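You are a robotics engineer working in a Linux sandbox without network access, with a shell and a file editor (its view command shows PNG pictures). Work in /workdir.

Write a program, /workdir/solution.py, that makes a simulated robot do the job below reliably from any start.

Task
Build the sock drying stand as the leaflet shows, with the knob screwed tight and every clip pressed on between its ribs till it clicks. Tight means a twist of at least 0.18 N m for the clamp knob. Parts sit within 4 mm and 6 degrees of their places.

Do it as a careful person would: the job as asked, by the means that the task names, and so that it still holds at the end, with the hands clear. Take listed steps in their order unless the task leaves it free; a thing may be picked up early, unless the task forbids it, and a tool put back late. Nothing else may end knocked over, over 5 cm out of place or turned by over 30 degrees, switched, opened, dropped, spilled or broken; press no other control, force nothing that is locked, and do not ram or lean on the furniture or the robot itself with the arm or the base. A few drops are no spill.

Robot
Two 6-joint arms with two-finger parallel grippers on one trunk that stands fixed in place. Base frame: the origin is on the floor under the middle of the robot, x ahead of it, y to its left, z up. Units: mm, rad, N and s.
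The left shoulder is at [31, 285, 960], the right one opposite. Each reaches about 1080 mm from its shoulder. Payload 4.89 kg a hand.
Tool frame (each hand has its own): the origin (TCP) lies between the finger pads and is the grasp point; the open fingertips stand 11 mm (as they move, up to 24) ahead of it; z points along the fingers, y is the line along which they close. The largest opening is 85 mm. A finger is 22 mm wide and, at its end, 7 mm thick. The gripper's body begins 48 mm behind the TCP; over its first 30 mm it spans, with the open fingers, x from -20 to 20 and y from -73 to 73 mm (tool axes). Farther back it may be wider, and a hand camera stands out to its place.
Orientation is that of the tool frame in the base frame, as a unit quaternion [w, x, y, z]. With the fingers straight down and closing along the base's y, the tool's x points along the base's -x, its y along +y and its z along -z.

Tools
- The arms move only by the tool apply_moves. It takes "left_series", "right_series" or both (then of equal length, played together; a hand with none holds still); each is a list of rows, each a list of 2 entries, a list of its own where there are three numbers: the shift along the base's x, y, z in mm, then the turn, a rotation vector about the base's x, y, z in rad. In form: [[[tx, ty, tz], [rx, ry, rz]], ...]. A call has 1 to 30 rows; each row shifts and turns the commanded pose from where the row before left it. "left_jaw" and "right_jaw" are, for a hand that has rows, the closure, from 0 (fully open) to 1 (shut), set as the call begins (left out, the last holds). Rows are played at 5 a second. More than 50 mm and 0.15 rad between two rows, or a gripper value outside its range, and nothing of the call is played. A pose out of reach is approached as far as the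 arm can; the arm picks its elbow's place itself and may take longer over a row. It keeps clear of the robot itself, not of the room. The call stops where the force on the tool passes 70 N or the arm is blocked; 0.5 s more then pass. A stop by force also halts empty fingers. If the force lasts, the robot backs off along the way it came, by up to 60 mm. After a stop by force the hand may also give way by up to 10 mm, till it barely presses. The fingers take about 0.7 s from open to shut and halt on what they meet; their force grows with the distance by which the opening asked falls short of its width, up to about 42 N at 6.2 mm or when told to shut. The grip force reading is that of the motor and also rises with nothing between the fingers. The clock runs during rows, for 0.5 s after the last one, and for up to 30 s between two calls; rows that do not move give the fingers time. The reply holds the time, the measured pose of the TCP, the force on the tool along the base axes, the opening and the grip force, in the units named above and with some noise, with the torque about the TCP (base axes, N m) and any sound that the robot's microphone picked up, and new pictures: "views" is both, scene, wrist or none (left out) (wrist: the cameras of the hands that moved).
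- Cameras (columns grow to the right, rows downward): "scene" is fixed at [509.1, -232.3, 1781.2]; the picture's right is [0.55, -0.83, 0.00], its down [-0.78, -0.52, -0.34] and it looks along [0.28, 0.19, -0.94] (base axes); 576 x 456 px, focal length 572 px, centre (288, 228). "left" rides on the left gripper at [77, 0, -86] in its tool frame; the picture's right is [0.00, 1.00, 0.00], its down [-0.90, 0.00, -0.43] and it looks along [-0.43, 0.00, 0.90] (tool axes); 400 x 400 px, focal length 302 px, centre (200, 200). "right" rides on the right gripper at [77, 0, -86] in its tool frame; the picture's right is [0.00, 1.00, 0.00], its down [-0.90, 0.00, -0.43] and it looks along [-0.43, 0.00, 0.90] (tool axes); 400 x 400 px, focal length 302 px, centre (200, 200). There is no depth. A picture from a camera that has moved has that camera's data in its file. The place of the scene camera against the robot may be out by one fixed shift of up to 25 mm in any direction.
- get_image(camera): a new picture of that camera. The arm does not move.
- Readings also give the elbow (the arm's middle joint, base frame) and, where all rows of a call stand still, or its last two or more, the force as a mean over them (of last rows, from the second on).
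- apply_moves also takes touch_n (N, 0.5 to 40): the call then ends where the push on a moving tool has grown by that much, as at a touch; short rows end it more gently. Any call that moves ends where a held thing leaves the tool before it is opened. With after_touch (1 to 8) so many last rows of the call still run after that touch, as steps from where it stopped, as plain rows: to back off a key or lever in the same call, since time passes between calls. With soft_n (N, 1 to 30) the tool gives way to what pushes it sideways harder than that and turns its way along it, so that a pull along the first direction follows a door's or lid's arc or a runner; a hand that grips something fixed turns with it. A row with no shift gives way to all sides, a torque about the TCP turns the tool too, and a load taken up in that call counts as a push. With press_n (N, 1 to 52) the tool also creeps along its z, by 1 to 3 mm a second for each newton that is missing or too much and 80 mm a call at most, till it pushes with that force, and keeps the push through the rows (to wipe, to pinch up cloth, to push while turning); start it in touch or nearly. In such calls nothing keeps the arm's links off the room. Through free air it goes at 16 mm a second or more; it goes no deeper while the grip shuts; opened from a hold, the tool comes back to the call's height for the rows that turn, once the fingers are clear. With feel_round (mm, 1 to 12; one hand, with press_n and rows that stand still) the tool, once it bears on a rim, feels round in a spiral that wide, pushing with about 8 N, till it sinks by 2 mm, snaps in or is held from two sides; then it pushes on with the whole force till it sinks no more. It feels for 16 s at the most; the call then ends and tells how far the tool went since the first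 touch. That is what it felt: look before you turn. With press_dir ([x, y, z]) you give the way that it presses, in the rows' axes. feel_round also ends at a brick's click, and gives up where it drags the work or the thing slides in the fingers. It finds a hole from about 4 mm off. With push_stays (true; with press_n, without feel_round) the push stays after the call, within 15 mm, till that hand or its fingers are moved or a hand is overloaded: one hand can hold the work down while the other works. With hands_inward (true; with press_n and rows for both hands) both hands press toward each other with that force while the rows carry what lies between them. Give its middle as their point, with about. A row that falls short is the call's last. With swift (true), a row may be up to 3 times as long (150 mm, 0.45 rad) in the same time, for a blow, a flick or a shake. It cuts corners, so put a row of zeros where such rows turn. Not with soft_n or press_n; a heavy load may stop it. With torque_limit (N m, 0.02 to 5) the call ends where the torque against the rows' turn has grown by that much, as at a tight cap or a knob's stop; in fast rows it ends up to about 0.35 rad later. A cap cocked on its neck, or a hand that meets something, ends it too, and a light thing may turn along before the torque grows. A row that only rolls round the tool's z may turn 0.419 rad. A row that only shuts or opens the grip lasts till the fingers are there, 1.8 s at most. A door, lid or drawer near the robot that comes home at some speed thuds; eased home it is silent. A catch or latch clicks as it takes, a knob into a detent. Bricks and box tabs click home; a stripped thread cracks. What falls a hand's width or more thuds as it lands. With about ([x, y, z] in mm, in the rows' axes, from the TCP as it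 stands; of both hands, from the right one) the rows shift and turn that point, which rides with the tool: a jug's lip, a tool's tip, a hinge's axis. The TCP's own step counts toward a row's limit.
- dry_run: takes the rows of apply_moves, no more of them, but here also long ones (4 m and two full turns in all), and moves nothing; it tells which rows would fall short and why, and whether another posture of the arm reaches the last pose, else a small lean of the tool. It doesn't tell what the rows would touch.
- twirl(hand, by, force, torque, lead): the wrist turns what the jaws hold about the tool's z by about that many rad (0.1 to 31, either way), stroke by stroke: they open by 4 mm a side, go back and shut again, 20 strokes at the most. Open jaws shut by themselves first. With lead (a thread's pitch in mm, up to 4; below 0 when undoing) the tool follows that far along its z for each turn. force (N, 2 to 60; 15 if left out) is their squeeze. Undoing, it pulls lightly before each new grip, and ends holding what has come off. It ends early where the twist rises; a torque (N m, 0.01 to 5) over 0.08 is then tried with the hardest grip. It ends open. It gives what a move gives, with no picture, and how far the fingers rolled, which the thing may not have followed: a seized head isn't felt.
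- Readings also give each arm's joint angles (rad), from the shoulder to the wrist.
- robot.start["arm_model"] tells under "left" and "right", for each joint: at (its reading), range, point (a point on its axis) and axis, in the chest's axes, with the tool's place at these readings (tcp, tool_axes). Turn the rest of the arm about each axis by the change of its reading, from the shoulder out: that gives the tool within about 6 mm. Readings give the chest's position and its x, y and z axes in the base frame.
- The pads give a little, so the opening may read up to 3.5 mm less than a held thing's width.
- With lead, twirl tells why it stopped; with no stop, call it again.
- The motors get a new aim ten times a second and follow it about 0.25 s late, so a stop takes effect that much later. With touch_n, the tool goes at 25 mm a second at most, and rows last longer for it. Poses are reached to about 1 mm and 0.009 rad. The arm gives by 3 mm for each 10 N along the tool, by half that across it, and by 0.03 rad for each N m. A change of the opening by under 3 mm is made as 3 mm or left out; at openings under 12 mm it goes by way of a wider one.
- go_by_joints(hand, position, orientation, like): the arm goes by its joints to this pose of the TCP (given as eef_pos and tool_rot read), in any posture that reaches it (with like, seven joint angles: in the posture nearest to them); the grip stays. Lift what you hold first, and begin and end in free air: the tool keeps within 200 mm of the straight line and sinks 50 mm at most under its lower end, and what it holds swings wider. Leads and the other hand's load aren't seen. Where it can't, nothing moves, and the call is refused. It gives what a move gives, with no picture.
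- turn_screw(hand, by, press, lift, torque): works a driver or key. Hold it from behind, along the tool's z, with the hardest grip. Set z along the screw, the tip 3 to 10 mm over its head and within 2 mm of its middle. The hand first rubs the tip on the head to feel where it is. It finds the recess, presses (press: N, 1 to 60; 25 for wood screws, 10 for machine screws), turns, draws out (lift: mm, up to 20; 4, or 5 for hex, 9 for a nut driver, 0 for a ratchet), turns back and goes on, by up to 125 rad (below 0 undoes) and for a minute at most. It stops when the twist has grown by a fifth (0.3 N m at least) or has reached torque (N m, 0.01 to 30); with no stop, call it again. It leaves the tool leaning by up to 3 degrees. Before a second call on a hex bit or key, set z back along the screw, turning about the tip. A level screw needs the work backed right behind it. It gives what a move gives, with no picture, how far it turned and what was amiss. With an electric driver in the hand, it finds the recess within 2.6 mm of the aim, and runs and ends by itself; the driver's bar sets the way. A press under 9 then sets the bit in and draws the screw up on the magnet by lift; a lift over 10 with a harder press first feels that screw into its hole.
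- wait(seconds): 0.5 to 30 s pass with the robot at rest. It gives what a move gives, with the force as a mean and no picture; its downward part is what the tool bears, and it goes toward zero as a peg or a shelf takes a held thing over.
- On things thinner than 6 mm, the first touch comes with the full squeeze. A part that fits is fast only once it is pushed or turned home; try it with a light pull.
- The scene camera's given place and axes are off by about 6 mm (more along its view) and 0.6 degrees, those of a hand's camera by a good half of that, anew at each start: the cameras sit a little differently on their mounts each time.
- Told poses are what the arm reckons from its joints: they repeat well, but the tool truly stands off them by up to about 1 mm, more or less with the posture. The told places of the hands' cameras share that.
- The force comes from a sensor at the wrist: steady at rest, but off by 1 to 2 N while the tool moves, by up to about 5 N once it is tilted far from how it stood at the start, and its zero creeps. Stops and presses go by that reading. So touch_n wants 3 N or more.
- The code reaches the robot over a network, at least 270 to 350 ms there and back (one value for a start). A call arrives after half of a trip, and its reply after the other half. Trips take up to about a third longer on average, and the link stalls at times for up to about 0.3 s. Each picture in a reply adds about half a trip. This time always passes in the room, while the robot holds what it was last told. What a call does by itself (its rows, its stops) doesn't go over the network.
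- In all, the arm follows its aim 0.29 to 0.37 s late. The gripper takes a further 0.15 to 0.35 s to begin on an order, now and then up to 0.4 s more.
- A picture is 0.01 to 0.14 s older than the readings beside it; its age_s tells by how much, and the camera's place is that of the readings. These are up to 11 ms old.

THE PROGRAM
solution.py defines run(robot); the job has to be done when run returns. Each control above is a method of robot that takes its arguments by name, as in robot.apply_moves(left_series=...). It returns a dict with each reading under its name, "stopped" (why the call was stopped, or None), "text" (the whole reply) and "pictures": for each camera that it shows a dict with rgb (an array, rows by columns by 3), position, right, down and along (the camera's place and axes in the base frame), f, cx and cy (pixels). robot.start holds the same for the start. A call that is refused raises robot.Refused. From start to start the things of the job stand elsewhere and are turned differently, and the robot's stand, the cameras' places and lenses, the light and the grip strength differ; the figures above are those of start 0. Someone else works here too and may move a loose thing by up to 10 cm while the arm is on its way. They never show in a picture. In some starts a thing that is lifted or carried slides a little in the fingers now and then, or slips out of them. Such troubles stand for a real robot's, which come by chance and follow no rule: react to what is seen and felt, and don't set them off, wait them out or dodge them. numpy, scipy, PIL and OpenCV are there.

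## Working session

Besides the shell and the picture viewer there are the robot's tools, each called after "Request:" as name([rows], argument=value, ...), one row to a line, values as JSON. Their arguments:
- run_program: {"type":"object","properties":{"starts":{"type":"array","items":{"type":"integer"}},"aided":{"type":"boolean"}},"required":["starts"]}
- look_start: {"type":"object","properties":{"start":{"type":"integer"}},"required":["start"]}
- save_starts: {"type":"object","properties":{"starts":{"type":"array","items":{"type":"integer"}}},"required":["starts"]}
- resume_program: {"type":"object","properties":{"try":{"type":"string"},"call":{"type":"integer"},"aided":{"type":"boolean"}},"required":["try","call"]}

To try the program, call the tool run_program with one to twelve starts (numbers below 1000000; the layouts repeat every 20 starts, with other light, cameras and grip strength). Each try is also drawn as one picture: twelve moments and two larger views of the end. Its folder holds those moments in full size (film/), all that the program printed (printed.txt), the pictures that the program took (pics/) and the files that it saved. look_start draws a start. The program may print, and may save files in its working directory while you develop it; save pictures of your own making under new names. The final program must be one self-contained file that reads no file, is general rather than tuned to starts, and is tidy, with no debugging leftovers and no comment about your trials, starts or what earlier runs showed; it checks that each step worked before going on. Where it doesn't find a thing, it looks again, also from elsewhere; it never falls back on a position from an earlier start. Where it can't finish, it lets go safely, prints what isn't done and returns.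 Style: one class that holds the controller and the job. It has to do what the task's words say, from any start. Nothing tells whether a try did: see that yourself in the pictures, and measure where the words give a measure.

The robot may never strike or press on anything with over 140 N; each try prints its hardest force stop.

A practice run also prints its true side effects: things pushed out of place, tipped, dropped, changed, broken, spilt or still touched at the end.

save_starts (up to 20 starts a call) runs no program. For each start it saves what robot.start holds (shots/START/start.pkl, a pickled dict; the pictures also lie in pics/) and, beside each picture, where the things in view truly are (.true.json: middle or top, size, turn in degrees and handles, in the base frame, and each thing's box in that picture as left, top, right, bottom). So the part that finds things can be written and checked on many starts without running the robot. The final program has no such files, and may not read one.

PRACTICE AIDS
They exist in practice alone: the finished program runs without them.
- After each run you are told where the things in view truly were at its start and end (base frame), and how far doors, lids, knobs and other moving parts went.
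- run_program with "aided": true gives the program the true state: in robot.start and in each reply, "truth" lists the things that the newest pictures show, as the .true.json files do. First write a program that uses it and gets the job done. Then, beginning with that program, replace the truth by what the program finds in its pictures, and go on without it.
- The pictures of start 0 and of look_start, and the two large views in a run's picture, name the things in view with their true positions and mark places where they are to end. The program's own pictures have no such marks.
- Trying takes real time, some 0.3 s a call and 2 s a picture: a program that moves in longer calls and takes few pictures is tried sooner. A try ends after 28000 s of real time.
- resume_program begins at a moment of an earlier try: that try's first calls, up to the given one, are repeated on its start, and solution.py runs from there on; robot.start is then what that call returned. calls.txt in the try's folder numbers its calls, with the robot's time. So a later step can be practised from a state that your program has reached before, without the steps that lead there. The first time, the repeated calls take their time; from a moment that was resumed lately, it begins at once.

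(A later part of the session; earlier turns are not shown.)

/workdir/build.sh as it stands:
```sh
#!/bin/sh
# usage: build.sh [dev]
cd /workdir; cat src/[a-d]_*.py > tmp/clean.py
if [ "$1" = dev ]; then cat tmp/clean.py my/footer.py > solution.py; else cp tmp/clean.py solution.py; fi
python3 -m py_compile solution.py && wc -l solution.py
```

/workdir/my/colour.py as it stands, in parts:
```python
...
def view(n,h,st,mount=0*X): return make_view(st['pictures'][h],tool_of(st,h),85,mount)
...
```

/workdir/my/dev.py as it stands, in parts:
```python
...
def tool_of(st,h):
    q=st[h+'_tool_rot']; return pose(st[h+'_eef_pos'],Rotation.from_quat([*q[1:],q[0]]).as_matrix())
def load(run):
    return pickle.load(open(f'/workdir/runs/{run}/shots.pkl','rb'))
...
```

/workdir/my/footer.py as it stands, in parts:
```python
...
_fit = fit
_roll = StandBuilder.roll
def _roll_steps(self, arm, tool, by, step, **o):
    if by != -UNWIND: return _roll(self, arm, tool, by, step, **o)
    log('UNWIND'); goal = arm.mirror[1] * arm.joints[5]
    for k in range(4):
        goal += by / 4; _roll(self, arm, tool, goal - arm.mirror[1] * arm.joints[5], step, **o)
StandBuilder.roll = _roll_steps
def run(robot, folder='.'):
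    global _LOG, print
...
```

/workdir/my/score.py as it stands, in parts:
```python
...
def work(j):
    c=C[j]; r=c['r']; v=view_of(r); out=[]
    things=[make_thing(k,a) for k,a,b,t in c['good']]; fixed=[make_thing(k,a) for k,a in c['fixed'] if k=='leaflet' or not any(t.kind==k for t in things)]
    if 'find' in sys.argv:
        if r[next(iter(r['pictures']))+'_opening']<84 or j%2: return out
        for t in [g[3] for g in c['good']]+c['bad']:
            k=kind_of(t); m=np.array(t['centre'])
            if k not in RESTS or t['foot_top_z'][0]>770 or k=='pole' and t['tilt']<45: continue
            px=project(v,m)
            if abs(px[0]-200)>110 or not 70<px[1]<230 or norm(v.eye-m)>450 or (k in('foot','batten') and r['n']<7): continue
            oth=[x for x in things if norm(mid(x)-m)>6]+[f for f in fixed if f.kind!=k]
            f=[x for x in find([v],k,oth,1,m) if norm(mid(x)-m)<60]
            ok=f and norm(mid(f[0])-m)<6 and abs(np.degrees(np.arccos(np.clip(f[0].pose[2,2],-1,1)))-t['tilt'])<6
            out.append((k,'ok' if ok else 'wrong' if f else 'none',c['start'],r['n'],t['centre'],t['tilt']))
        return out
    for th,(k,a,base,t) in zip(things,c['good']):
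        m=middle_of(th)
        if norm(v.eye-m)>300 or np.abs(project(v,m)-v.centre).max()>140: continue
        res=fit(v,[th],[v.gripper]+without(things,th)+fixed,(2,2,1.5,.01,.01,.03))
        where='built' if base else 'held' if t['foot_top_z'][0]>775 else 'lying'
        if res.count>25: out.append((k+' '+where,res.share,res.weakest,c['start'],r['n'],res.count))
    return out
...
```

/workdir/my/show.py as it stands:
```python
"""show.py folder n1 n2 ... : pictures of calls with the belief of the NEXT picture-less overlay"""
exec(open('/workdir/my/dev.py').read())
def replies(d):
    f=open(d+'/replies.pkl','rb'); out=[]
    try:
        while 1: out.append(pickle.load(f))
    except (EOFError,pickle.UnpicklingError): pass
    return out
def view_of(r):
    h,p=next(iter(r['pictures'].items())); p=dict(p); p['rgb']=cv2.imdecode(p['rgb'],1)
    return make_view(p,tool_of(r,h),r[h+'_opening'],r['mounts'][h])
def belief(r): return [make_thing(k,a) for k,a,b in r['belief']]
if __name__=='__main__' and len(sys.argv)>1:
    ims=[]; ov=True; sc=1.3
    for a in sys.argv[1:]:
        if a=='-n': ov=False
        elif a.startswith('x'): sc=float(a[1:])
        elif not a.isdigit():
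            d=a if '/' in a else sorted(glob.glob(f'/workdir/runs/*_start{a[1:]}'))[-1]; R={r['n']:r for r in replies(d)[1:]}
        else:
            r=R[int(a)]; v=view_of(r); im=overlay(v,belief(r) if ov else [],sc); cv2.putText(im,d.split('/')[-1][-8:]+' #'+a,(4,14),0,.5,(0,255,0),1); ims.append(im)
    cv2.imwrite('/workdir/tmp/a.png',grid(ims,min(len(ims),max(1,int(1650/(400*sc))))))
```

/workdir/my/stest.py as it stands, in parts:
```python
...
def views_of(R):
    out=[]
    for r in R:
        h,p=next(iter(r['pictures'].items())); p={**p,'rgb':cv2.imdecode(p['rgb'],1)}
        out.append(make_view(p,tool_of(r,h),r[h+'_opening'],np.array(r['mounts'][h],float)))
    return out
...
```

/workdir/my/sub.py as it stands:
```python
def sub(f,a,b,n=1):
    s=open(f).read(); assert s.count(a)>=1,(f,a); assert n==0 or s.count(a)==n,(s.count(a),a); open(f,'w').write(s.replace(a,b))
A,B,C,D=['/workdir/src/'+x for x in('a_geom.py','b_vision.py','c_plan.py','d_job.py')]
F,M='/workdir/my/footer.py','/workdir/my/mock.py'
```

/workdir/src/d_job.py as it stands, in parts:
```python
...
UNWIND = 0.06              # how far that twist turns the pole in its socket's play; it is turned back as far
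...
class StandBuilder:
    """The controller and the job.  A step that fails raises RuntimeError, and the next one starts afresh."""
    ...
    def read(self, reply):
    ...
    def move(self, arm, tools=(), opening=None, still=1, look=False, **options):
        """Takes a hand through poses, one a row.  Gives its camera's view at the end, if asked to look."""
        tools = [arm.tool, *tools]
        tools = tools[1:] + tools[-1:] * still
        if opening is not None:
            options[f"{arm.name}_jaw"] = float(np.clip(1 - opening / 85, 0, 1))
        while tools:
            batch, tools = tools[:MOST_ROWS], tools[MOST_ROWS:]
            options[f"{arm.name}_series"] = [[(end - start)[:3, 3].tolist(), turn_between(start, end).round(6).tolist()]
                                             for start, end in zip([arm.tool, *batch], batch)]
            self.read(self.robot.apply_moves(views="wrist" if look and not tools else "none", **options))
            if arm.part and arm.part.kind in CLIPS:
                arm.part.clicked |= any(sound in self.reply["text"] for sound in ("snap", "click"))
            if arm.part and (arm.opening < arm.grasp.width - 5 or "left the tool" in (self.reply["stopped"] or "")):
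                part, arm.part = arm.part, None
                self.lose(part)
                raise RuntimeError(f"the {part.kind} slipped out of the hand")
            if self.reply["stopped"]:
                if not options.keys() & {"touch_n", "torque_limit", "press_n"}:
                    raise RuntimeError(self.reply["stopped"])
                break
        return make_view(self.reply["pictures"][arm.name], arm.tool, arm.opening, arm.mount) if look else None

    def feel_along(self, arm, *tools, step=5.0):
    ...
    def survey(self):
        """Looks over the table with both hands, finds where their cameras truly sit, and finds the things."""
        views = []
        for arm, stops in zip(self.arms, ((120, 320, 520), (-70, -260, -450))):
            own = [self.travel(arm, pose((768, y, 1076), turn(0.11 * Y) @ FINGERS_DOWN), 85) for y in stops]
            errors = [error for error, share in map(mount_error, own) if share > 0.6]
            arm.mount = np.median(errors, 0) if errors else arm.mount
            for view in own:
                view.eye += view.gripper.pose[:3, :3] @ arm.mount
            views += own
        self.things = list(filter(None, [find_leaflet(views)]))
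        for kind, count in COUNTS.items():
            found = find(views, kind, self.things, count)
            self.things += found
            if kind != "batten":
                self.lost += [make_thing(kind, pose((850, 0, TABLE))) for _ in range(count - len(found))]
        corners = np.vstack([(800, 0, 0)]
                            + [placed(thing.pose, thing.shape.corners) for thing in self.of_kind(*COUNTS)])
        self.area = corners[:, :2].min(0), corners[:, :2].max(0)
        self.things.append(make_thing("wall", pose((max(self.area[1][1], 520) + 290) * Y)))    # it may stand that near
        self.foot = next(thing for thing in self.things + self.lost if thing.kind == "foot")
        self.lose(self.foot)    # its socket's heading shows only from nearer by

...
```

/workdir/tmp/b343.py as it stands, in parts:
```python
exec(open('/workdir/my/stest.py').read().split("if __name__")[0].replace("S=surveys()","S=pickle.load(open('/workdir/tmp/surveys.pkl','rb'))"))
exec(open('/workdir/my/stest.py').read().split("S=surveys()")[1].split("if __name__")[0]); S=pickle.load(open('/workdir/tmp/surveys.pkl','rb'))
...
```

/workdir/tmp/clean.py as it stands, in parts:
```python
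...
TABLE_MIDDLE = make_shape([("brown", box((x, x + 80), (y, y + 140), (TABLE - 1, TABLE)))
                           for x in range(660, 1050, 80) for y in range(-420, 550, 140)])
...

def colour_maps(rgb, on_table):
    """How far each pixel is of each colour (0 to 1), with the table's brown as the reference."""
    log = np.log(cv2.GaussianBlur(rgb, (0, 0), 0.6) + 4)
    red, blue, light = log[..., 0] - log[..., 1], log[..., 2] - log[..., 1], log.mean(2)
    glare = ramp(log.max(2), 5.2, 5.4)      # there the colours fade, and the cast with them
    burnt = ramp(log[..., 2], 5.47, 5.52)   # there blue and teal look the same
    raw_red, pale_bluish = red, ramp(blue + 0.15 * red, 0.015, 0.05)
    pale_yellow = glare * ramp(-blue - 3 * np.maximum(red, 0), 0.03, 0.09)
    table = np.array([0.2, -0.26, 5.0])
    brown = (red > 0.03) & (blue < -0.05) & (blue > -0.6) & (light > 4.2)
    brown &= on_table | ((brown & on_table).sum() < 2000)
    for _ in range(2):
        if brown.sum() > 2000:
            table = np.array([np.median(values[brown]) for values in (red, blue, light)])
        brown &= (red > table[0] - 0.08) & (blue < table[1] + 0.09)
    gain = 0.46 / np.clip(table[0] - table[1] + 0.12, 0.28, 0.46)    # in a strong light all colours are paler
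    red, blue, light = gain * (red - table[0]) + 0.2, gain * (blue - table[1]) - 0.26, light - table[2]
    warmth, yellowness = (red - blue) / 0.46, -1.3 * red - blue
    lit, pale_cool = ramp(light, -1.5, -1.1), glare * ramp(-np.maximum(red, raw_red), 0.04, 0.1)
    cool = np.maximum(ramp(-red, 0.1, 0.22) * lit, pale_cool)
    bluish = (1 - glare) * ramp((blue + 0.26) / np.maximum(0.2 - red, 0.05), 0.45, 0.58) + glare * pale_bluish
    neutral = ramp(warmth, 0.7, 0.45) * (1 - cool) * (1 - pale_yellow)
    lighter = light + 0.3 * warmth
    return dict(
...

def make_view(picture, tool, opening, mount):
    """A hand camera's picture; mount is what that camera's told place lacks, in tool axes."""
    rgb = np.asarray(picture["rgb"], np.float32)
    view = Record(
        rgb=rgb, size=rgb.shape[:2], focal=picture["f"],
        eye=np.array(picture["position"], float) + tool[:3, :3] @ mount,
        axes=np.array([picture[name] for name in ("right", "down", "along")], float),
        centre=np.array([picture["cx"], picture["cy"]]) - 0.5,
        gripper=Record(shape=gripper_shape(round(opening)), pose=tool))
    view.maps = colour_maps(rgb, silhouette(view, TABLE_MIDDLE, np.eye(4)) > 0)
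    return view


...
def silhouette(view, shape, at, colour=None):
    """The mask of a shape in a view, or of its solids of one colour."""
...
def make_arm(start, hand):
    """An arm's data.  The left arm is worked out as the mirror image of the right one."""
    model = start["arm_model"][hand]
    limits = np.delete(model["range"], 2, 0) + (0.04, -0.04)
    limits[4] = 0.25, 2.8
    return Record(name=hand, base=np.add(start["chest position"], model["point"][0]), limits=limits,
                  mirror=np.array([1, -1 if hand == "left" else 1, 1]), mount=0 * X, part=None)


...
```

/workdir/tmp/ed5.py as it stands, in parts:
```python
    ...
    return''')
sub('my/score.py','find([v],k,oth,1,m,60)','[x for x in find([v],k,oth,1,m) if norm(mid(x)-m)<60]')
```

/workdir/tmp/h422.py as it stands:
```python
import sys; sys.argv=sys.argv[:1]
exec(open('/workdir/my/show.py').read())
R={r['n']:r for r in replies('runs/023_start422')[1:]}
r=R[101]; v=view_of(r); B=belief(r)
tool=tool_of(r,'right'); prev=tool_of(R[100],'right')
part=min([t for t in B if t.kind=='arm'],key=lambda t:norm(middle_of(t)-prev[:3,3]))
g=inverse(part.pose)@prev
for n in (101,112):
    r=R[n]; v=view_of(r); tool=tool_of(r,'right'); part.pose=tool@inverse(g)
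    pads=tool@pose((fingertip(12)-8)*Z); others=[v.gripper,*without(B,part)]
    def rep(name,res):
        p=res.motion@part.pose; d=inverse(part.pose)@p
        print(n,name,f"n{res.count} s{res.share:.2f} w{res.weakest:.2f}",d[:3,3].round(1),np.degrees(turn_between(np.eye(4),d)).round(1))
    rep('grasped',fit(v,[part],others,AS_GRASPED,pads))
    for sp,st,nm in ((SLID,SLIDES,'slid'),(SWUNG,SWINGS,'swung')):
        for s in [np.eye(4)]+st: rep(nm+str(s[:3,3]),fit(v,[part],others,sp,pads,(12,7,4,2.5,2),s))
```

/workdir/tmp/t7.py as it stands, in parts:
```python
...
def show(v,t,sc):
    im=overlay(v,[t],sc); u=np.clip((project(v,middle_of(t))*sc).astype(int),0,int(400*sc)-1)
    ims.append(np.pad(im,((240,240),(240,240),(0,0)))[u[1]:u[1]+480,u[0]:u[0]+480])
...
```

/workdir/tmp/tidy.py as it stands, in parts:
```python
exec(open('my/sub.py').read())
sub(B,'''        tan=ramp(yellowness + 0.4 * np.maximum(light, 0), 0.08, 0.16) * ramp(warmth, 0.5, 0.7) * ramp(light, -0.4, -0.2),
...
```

```bash
cd /workdir; export OPENBLAS_NUM_THREADS=1; cp -r src tmp/src_023; cat > tmp/ed.py <<'EOF'
exec(open('my/sub.py').read())
sub(B,'''def colour_maps(rgb, on_table):
    """How far each pixel is of each colour (0 to 1), with the table's brown as the reference."""
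    log = np.log(cv2.GaussianBlur(rgb, (0, 0), 0.6) + 4)
    red, blue, light = log[..., 0] - log[..., 1], log[..., 2] - log[..., 1], log.mean(2)
''','''def table_tint(tints, on_table, usual):
    """The table's tint in a view, from the pixels that are near the usual one for that camera, if there is one yet."""
    usual = np.median(tints[on_table], 0) if usual is None else usual
    brown = (np.abs(tints - usual) < (0.1, 0.12, 0.8)).all(2)
    brown &= on_table | ((brown & on_table).sum() < 2000)
    return np.median(tints[brown], 0) if brown.sum() > 2000 else usual


def colour_maps(log, tints, table):
    """How far each pixel is of each colour (0 to 1), with the table's brown as the reference."""
    red, blue, light = np.moveaxis(tints, 2, 0)
''')
sub(B,'''    table = np.array([0.2, -0.26, 5.0])
    brown = (red > 0.03) & (blue < -0.05) & (blue > -0.6) & (light > 4.2)
    brown &= on_table | ((brown & on_table).sum() < 2000)
    for _ in range(2):
        if brown.sum() > 2000:
            table = np.array([np.median(values[brown]) for values in (red, blue, light)])
        brown &= (red > table[0] - 0.08) & (blue < table[1] + 0.09)
''','')
sub(B,'''def make_view(picture, tool, opening, mount):''','''def make_view(picture, tool, opening, mount, usual_tint):''')
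sub(B,'''    view.maps = colour_maps(rgb, silhouette(view, TABLE_MIDDLE, np.eye(4)) > 0)
''','''    log = np.log(cv2.GaussianBlur(rgb, (0, 0), 0.6) + 4)
    tints = np.dstack([log[..., 0] - log[..., 1], log[..., 2] - log[..., 1], log.mean(2)])    # red, blue and light
    view.tint = table_tint(tints, silhouette(view, TABLE_MIDDLE, np.eye(4)) > 0, usual_tint)
    view.maps = colour_maps(log, tints, view.tint)
''')
sub(C,"mount=0 * X, part=None)","mount=0 * X, tint=None, part=None)")
sub(D,'''        return make_view(self.reply["pictures"][arm.name], arm.tool, arm.opening, arm.mount) if look else None
''','''        if look:
            return make_view(self.reply["pictures"][arm.name], arm.tool, arm.opening, arm.mount, arm.tint)
        return None
''')
sub(D,'''            arm.mount = np.median(errors, 0) if errors else arm.mount
''','''            arm.mount = np.median(errors, 0) if errors else arm.mount
            arm.tint = np.median([view.tint for view in own], 0)
''')
# dev tools
sub('my/show.py','''def replies(d):
    f=open(d+'/replies.pkl','rb'); out=[]
    try:
        while 1: out.append(pickle.load(f))
    except (EOFError,pickle.UnpicklingError): pass
    return out
def view_of(r):
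    h,p=next(iter(r['pictures'].items())); p=dict(p); p['rgb']=cv2.imdecode(p['rgb'],1)
    return make_view(p,tool_of(r,h),r[h+'_opening'],r['mounts'][h])
''','''def replies(d,most=10**9):
    f=open(d+'/replies.pkl','rb'); out=[]
    try:
        while len(out)<most: out.append(pickle.load(f)); out[-1]['dir']=d
    except (EOFError,pickle.UnpicklingError): pass
    return out
@functools.cache
def tint_of(d,h):
    own=[r for r in replies(d,14)[1:] if h in (r.get('pictures') or {})][:3]
    return np.median([view_of(r,None).tint for r in own],0) if own else None
def view_of(r,d=0):
    h,p=next(iter(r['pictures'].items())); p=dict(p); p['rgb']=cv2.imdecode(p['rgb'],1)
    d=r.get('dir') if d==0 else d
    return make_view(p,tool_of(r,h),r[h+'_opening'],r['mounts'][h],d and tint_of(d,h))
''')
sub('my/stest.py',"np.array(r['mounts'][h],float)))","np.array(r['mounts'][h],float),None))")
sub('my/score.py',"r=c['r']; v=view_of(r);","r=c['r']; v=view_of(r,[d for run in ('009','010','016') for d in glob.glob(f\"runs/{run}_start{c['start']}\")][-1]);")
sub(F,'''_roll = StandBuilder.roll
def _roll_steps(self, arm, tool, by, step, **o):
    if by != -UNWIND: return _roll(self, arm, tool, by, step, **o)
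    log('UNWIND'); goal = arm.mirror[1] * arm.joints[5]
    for k in range(4):
        goal += by / 4; _roll(self, arm, tool, goal - arm.mirror[1] * arm.joints[5], step, **o)
StandBuilder.roll = _roll_steps
''','')
EOF
(python my/score.py 010,016 | cut -c1-200; python my/score.py 010,016 find | cut -c1-260) > tmp/c0.txt 2>&1
python tmp/ed.py; ./build.sh dev; head -12 my/dev.py | cut -c1-200; python tmp/h422.py | head -40 | cut -c1-150
```

```text
2136 solution.py
import sys,glob,pickle,time
exec(''.join(open(f).read() for f in sorted(glob.glob('/workdir/src/[a-d]_*.py'))))
def tool_of(st,h):
    q=st[h+'_tool_rot']; return pose(st[h+'_eef_pos'],Rotation.from_quat([*q[1:],q[0]]).as_matrix())
def load(run):
    return pickle.load(open(f'/workdir/runs/{run}/shots.pkl','rb'))
def vw(sh,mount=(0,0,0)):
    h=sh['cam']; return make_view(sh['pic'],tool_of(sh['state'],h),sh['state'][h+'_opening'],np.array(mount,float))
def grid(ims,cols):
    ims=list(ims)
    while len(ims)%cols: ims.append(np.zeros_like(ims[0]))
    return np.vstack([np.hstack(ims[k:k+cols]) for k in range(0,len(ims),cols)])
101 grasped n129 s0.86 w0.86 [ 2.1 -0.7  0.1] [ 0.  -0.3  0.2]
101 slid[0. 0. 0.] n128 s0.87 w0.86 [ 2.  -0.7  0.3] [ 0.  -0.4  0.2]
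101 slid[0. 0. 6.] n128 s0.87 w0.86 [ 2.  -0.7  0.3] [ 0.  -0.4  0.2]
101 slid[5. 0. 4.] n132 s0.75 w0.72 [-2.7 -0.7 -1.1] [ 0.  -0.3  0.2]
101 slid[-5.  0.  4.] n128 s0.87 w0.86 [ 2.  -0.7  0.3] [ 0.  -0.4  0.2]
101 slid[7. 0. 0.] n133 s0.76 w0.74 [-2.8 -0.7 -1.1] [ 0.  -0.3  0.2]
101 slid[-7.  0.  0.] n128 s0.87 w0.86 [ 2.  -0.7  0.3] [ 0.  -0.4  0.2]
101 swung[0. 0. 0.] n124 s0.87 w0.87 [ 2.1 -0.7 -0.6] [ 0.  -1.5  0.2]
101 swung[0. 0. 0.] n149 s0.62 w0.56 [ 4.8 -0.8  1.7] [-0.  10.7 -0.1]
101 swung[0. 0. 0.] n122 s0.88 w0.86 [ 2.1 -0.7 -0.6] [ 0.  -1.3  0.2]
101 swung[ 0.  0. 14.] n141 s0.56 w0.53 [-0.6 -0.7  0.8] [-0.   8.7 -0.1]
101 swung[0. 0. 0.] n123 s0.77 w0.45 [-3.1 -0.7 -1.5] [ 0.  -1.9  0.2]
101 swung[0. 0. 0.] n125 s0.75 w0.48 [-3.1 -0.7 -1.4] [ 0.  -1.7  0.2]
112 grasped n131 s0.85 w0.82 [ 2.1 -0.8  0.1] [ 0.  -0.3  0.2]
112 slid[0. 0. 0.] n129 s0.86 w0.84 [ 2.1 -0.8  0.3] [ 0.  -0.4  0.2]
112 slid[0. 0. 6.] n129 s0.86 w0.84 [ 2.1 -0.8  0.3] [ 0.  -0.4  0.2]
112 slid[5. 0. 4.] n141 s0.68 w0.09 [-3.5 -0.8 -1.4] [ 0.  -0.2  0.2]
112 slid[-5.  0.  4.] n129 s0.86 w0.84 [ 2.1 -0.8  0.3] [ 0.  -0.4  0.2]
112 slid[7. 0. 0.] n141 s0.69 w0.34 [-5.8 -0.8 -1.7] [ 0.  -0.   0.2]
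112 slid[-7.  0.  0.] n129 s0.86 w0.84 [ 2.1 -0.8  0.3] [ 0.  -0.4  0.2]
112 swung[0. 0. 0.] n127 s0.86 w0.85 [ 2.3 -0.8 -1.1] [ 0.  -1.7  0.2]
112 swung[0. 0. 0.] n146 s0.63 w0.57 [ 5.  -0.9  1.4] [-0.  10.6 -0.1]
112 swung[0. 0. 0.] n127 s0.86 w0.85 [ 2.3 -0.8 -1.1] [ 0.  -1.7  0.2]
112 swung[ 0.  0. 14.] n147 s0.55 w0.54 [-0.4 -0.8 -0.2] [-0.   8.3 -0.1]
112 swung[0. 0. 0.] n127 s0.75 w0.26 [ 0.6 -0.7 -1.5] [ 0.  -2.3  0.1]
112 swung[0. 0. 0.] n134 s0.72 w0.69 [-7.1 -0.8 -2. ] [ 0.  -1.5  0.1]
```

```bash
cd /workdir; export OPENBLAS_NUM_THREADS=1; (python my/score.py 010,016 | cut -c1-200; python my/score.py 010,016 find | cut -c1-260) > tmp/c1.txt 2>&1; cut -c1-110 tmp/c0.txt; echo; cut -c1-110 tmp/c1.txt
```

```text
arm built     n 706 share p2 0.24 p10 0.76 med 0.97 fail 0.051 308#124:0.04 106#100:0.04 102#111:0.04 105#104:
arm held      n 190 share p2 0.31 p10 0.68 med 0.89 fail 0.074 311#115:0.22 300#97:0.26 310#96:0.26 300#96:0.2
arm lying     n 155 share p2 0.64 p10 0.87 med 0.97 fail 0.019 109#101:0.48 109#103:0.58 304#26:0.63 301#45:0.
batten lying  n   1 share p2 0.60 p10 0.60 med 0.60 fail 0.000 301#45:0.60
blue built    n 285 share p2 0.10 p10 0.79 med 0.94 fail 0.046 304#226:0.03 300#258:0.05 114#287:0.07 107#211:
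blue held     n  20 share p2 0.88 p10 0.90 med 0.96 fail 0.000 114#165:0.88 102#199:0.88 117#232:0.90 114#175:
blue lying    n 241 share p2 0.54 p10 0.87 med 0.95 fail 0.025 102#13:0.14 110#36:0.16 311#12:0.28 304#13:0.52
foot lying    n 137 share p2 0.71 p10 0.91 med 0.98 fail 0.000 109#44:0.61 304#126:0.71 109#38:0.71 300#8:0.71
hub built     n 397 share p2 0.18 p10 0.83 med 0.94 fail 0.043 301#241:0.02 117#309:0.02 103#233:0.04 303#219:
hub held      n   5 share p2 0.96 p10 0.96 med 0.97 fail 0.000 105#38:0.96 312#51:0.96 114#45:0.97 305#45:0.99
hub lying     n  45 share p2 0.94 p10 0.98 med 0.99 fail 0.000 117#26:0.67 109#15:0.97 300#53:0.97 310#39:0.98
knob built    n 170 share p2 0.17 p10 0.67 med 0.83 fail 0.088 110#380:0.13 301#241:0.14 303#219:0.15 316#241:
knob held     n  20 share p2 0.86 p10 0.91 med 0.97 fail 0.000 102#116:0.85 114#116:0.89 117#141:0.91 311#135:
knob lying    n  36 share p2 0.73 p10 0.86 med 0.94 fail 0.028 109#34:0.53 312#124:0.81 310#108:0.82 109#30:0.
pole built    n  53 share p2 0.75 p10 0.83 med 0.93 fail 0.000 117#77:0.71 316#31:0.75 106#26:0.75 303#27:0.78
pole lying    n  45 share p2 0.65 p10 0.76 med 0.95 fail 0.000 107#29:0.63 103#28:0.65 102#35:0.66 300#51:0.75
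yellow built  n  71 share p2 0.87 p10 0.91 med 0.95 fail 0.000 110#361:0.78 304#272:0.86 304#272:0.89 110#386:
yellow held   n  12 share p2 0.86 p10 0.89 med 0.97 fail 0.000 102#279:0.85 308#253:0.89 303#197:0.92 119#214:
yellow lying  n 276 share p2 0.79 p10 0.89 med 0.95 fail 0.014 117#48:0.28 300#12:0.33 117#34:0.49 312#19:0.54
arm Counter({'ok': 85, 'wrong': 5}) ['107#3w', '117#3w', '313#105w', '313#107w', '313#123w']
blue Counter({'ok': 75}) []
foot Counter({'ok': 38, 'none': 3}) ['114#180n', '114#182n', '114#185n']
hub Counter({'ok': 13}) []
knob Counter({'ok': 22, 'wrong': 1}) ['301#6w']
pole Counter({'ok': 18}) []
yellow Counter({'ok': 19}) []

arm built     n 706 share p2 0.24 p10 0.76 med 0.97 fail 0.051 308#124:0.04 106#100:0.04 102#111:0.05 105#104:
arm held      n 190 share p2 0.31 p10 0.69 med 0.88 fail 0.074 311#115:0.22 310#96:0.26 300#97:0.26 300#96:0.2
arm lying     n 155 share p2 0.63 p10 0.86 med 0.97 fail 0.026 109#101:0.48 304#26:0.58 109#103:0.58 102#56:0.
batten lying  n   1 share p2 0.60 p10 0.60 med 0.60 fail 0.000 301#45:0.60
blue built    n 285 share p2 0.10 p10 0.79 med 0.94 fail 0.046 304#226:0.03 300#258:0.05 114#287:0.07 107#211:
blue held     n  20 share p2 0.88 p10 0.90 med 0.96 fail 0.000 114#165:0.88 102#199:0.88 114#175:0.91 117#232:
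blue lying    n 241 share p2 0.53 p10 0.87 med 0.95 fail 0.025 102#13:0.14 110#36:0.15 311#12:0.28 311#15:0.51
foot lying    n 137 share p2 0.71 p10 0.91 med 0.98 fail 0.000 109#44:0.61 300#8:0.71 304#126:0.71 109#38:0.71
hub built     n 397 share p2 0.19 p10 0.83 med 0.94 fail 0.043 301#241:0.02 117#309:0.02 103#233:0.04 303#219:
hub held      n   5 share p2 0.96 p10 0.96 med 0.97 fail 0.000 105#38:0.96 312#51:0.96 114#45:0.97 305#45:0.99
hub lying     n  45 share p2 0.93 p10 0.98 med 0.99 fail 0.000 117#26:0.67 109#15:0.97 300#53:0.97 310#39:0.98
knob built    n 170 share p2 0.17 p10 0.67 med 0.83 fail 0.088 110#380:0.13 301#241:0.14 303#219:0.15 316#241:
knob held     n  20 share p2 0.86 p10 0.91 med 0.97 fail 0.000 102#116:0.85 114#116:0.89 117#141:0.91 311#135:
knob lying    n  36 share p2 0.73 p10 0.85 med 0.94 fail 0.028 109#34:0.53 312#124:0.81 310#108:0.82 109#30:0.
pole built    n  53 share p2 0.75 p10 0.83 med 0.93 fail 0.000 117#77:0.71 316#31:0.75 106#26:0.75 303#27:0.79
pole lying    n  45 share p2 0.65 p10 0.75 med 0.95 fail 0.000 107#29:0.63 103#28:0.65 102#35:0.65 300#51:0.75
yellow built  n  71 share p2 0.87 p10 0.91 med 0.95 fail 0.000 110#361:0.78 304#272:0.86 110#386:0.89 110#295:
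yellow held   n  12 share p2 0.86 p10 0.89 med 0.97 fail 0.000 102#279:0.85 308#253:0.89 303#197:0.92 119#214:
yellow lying  n 276 share p2 0.79 p10 0.90 med 0.95 fail 0.014 117#48:0.28 300#12:0.33 117#34:0.49 312#19:0.54
arm Counter({'ok': 85, 'wrong': 5}) ['107#3w', '117#3w', '313#105w', '313#107w', '313#123w']
blue Counter({'ok': 75}) []
foot Counter({'ok': 38, 'none': 3}) ['114#180n', '114#182n', '114#185n']
hub Counter({'ok': 13}) []
knob Counter({'ok': 22, 'wrong': 1}) ['301#6w']
pole Counter({'ok': 18}) []
yellow Counter({'ok': 19}) []
```

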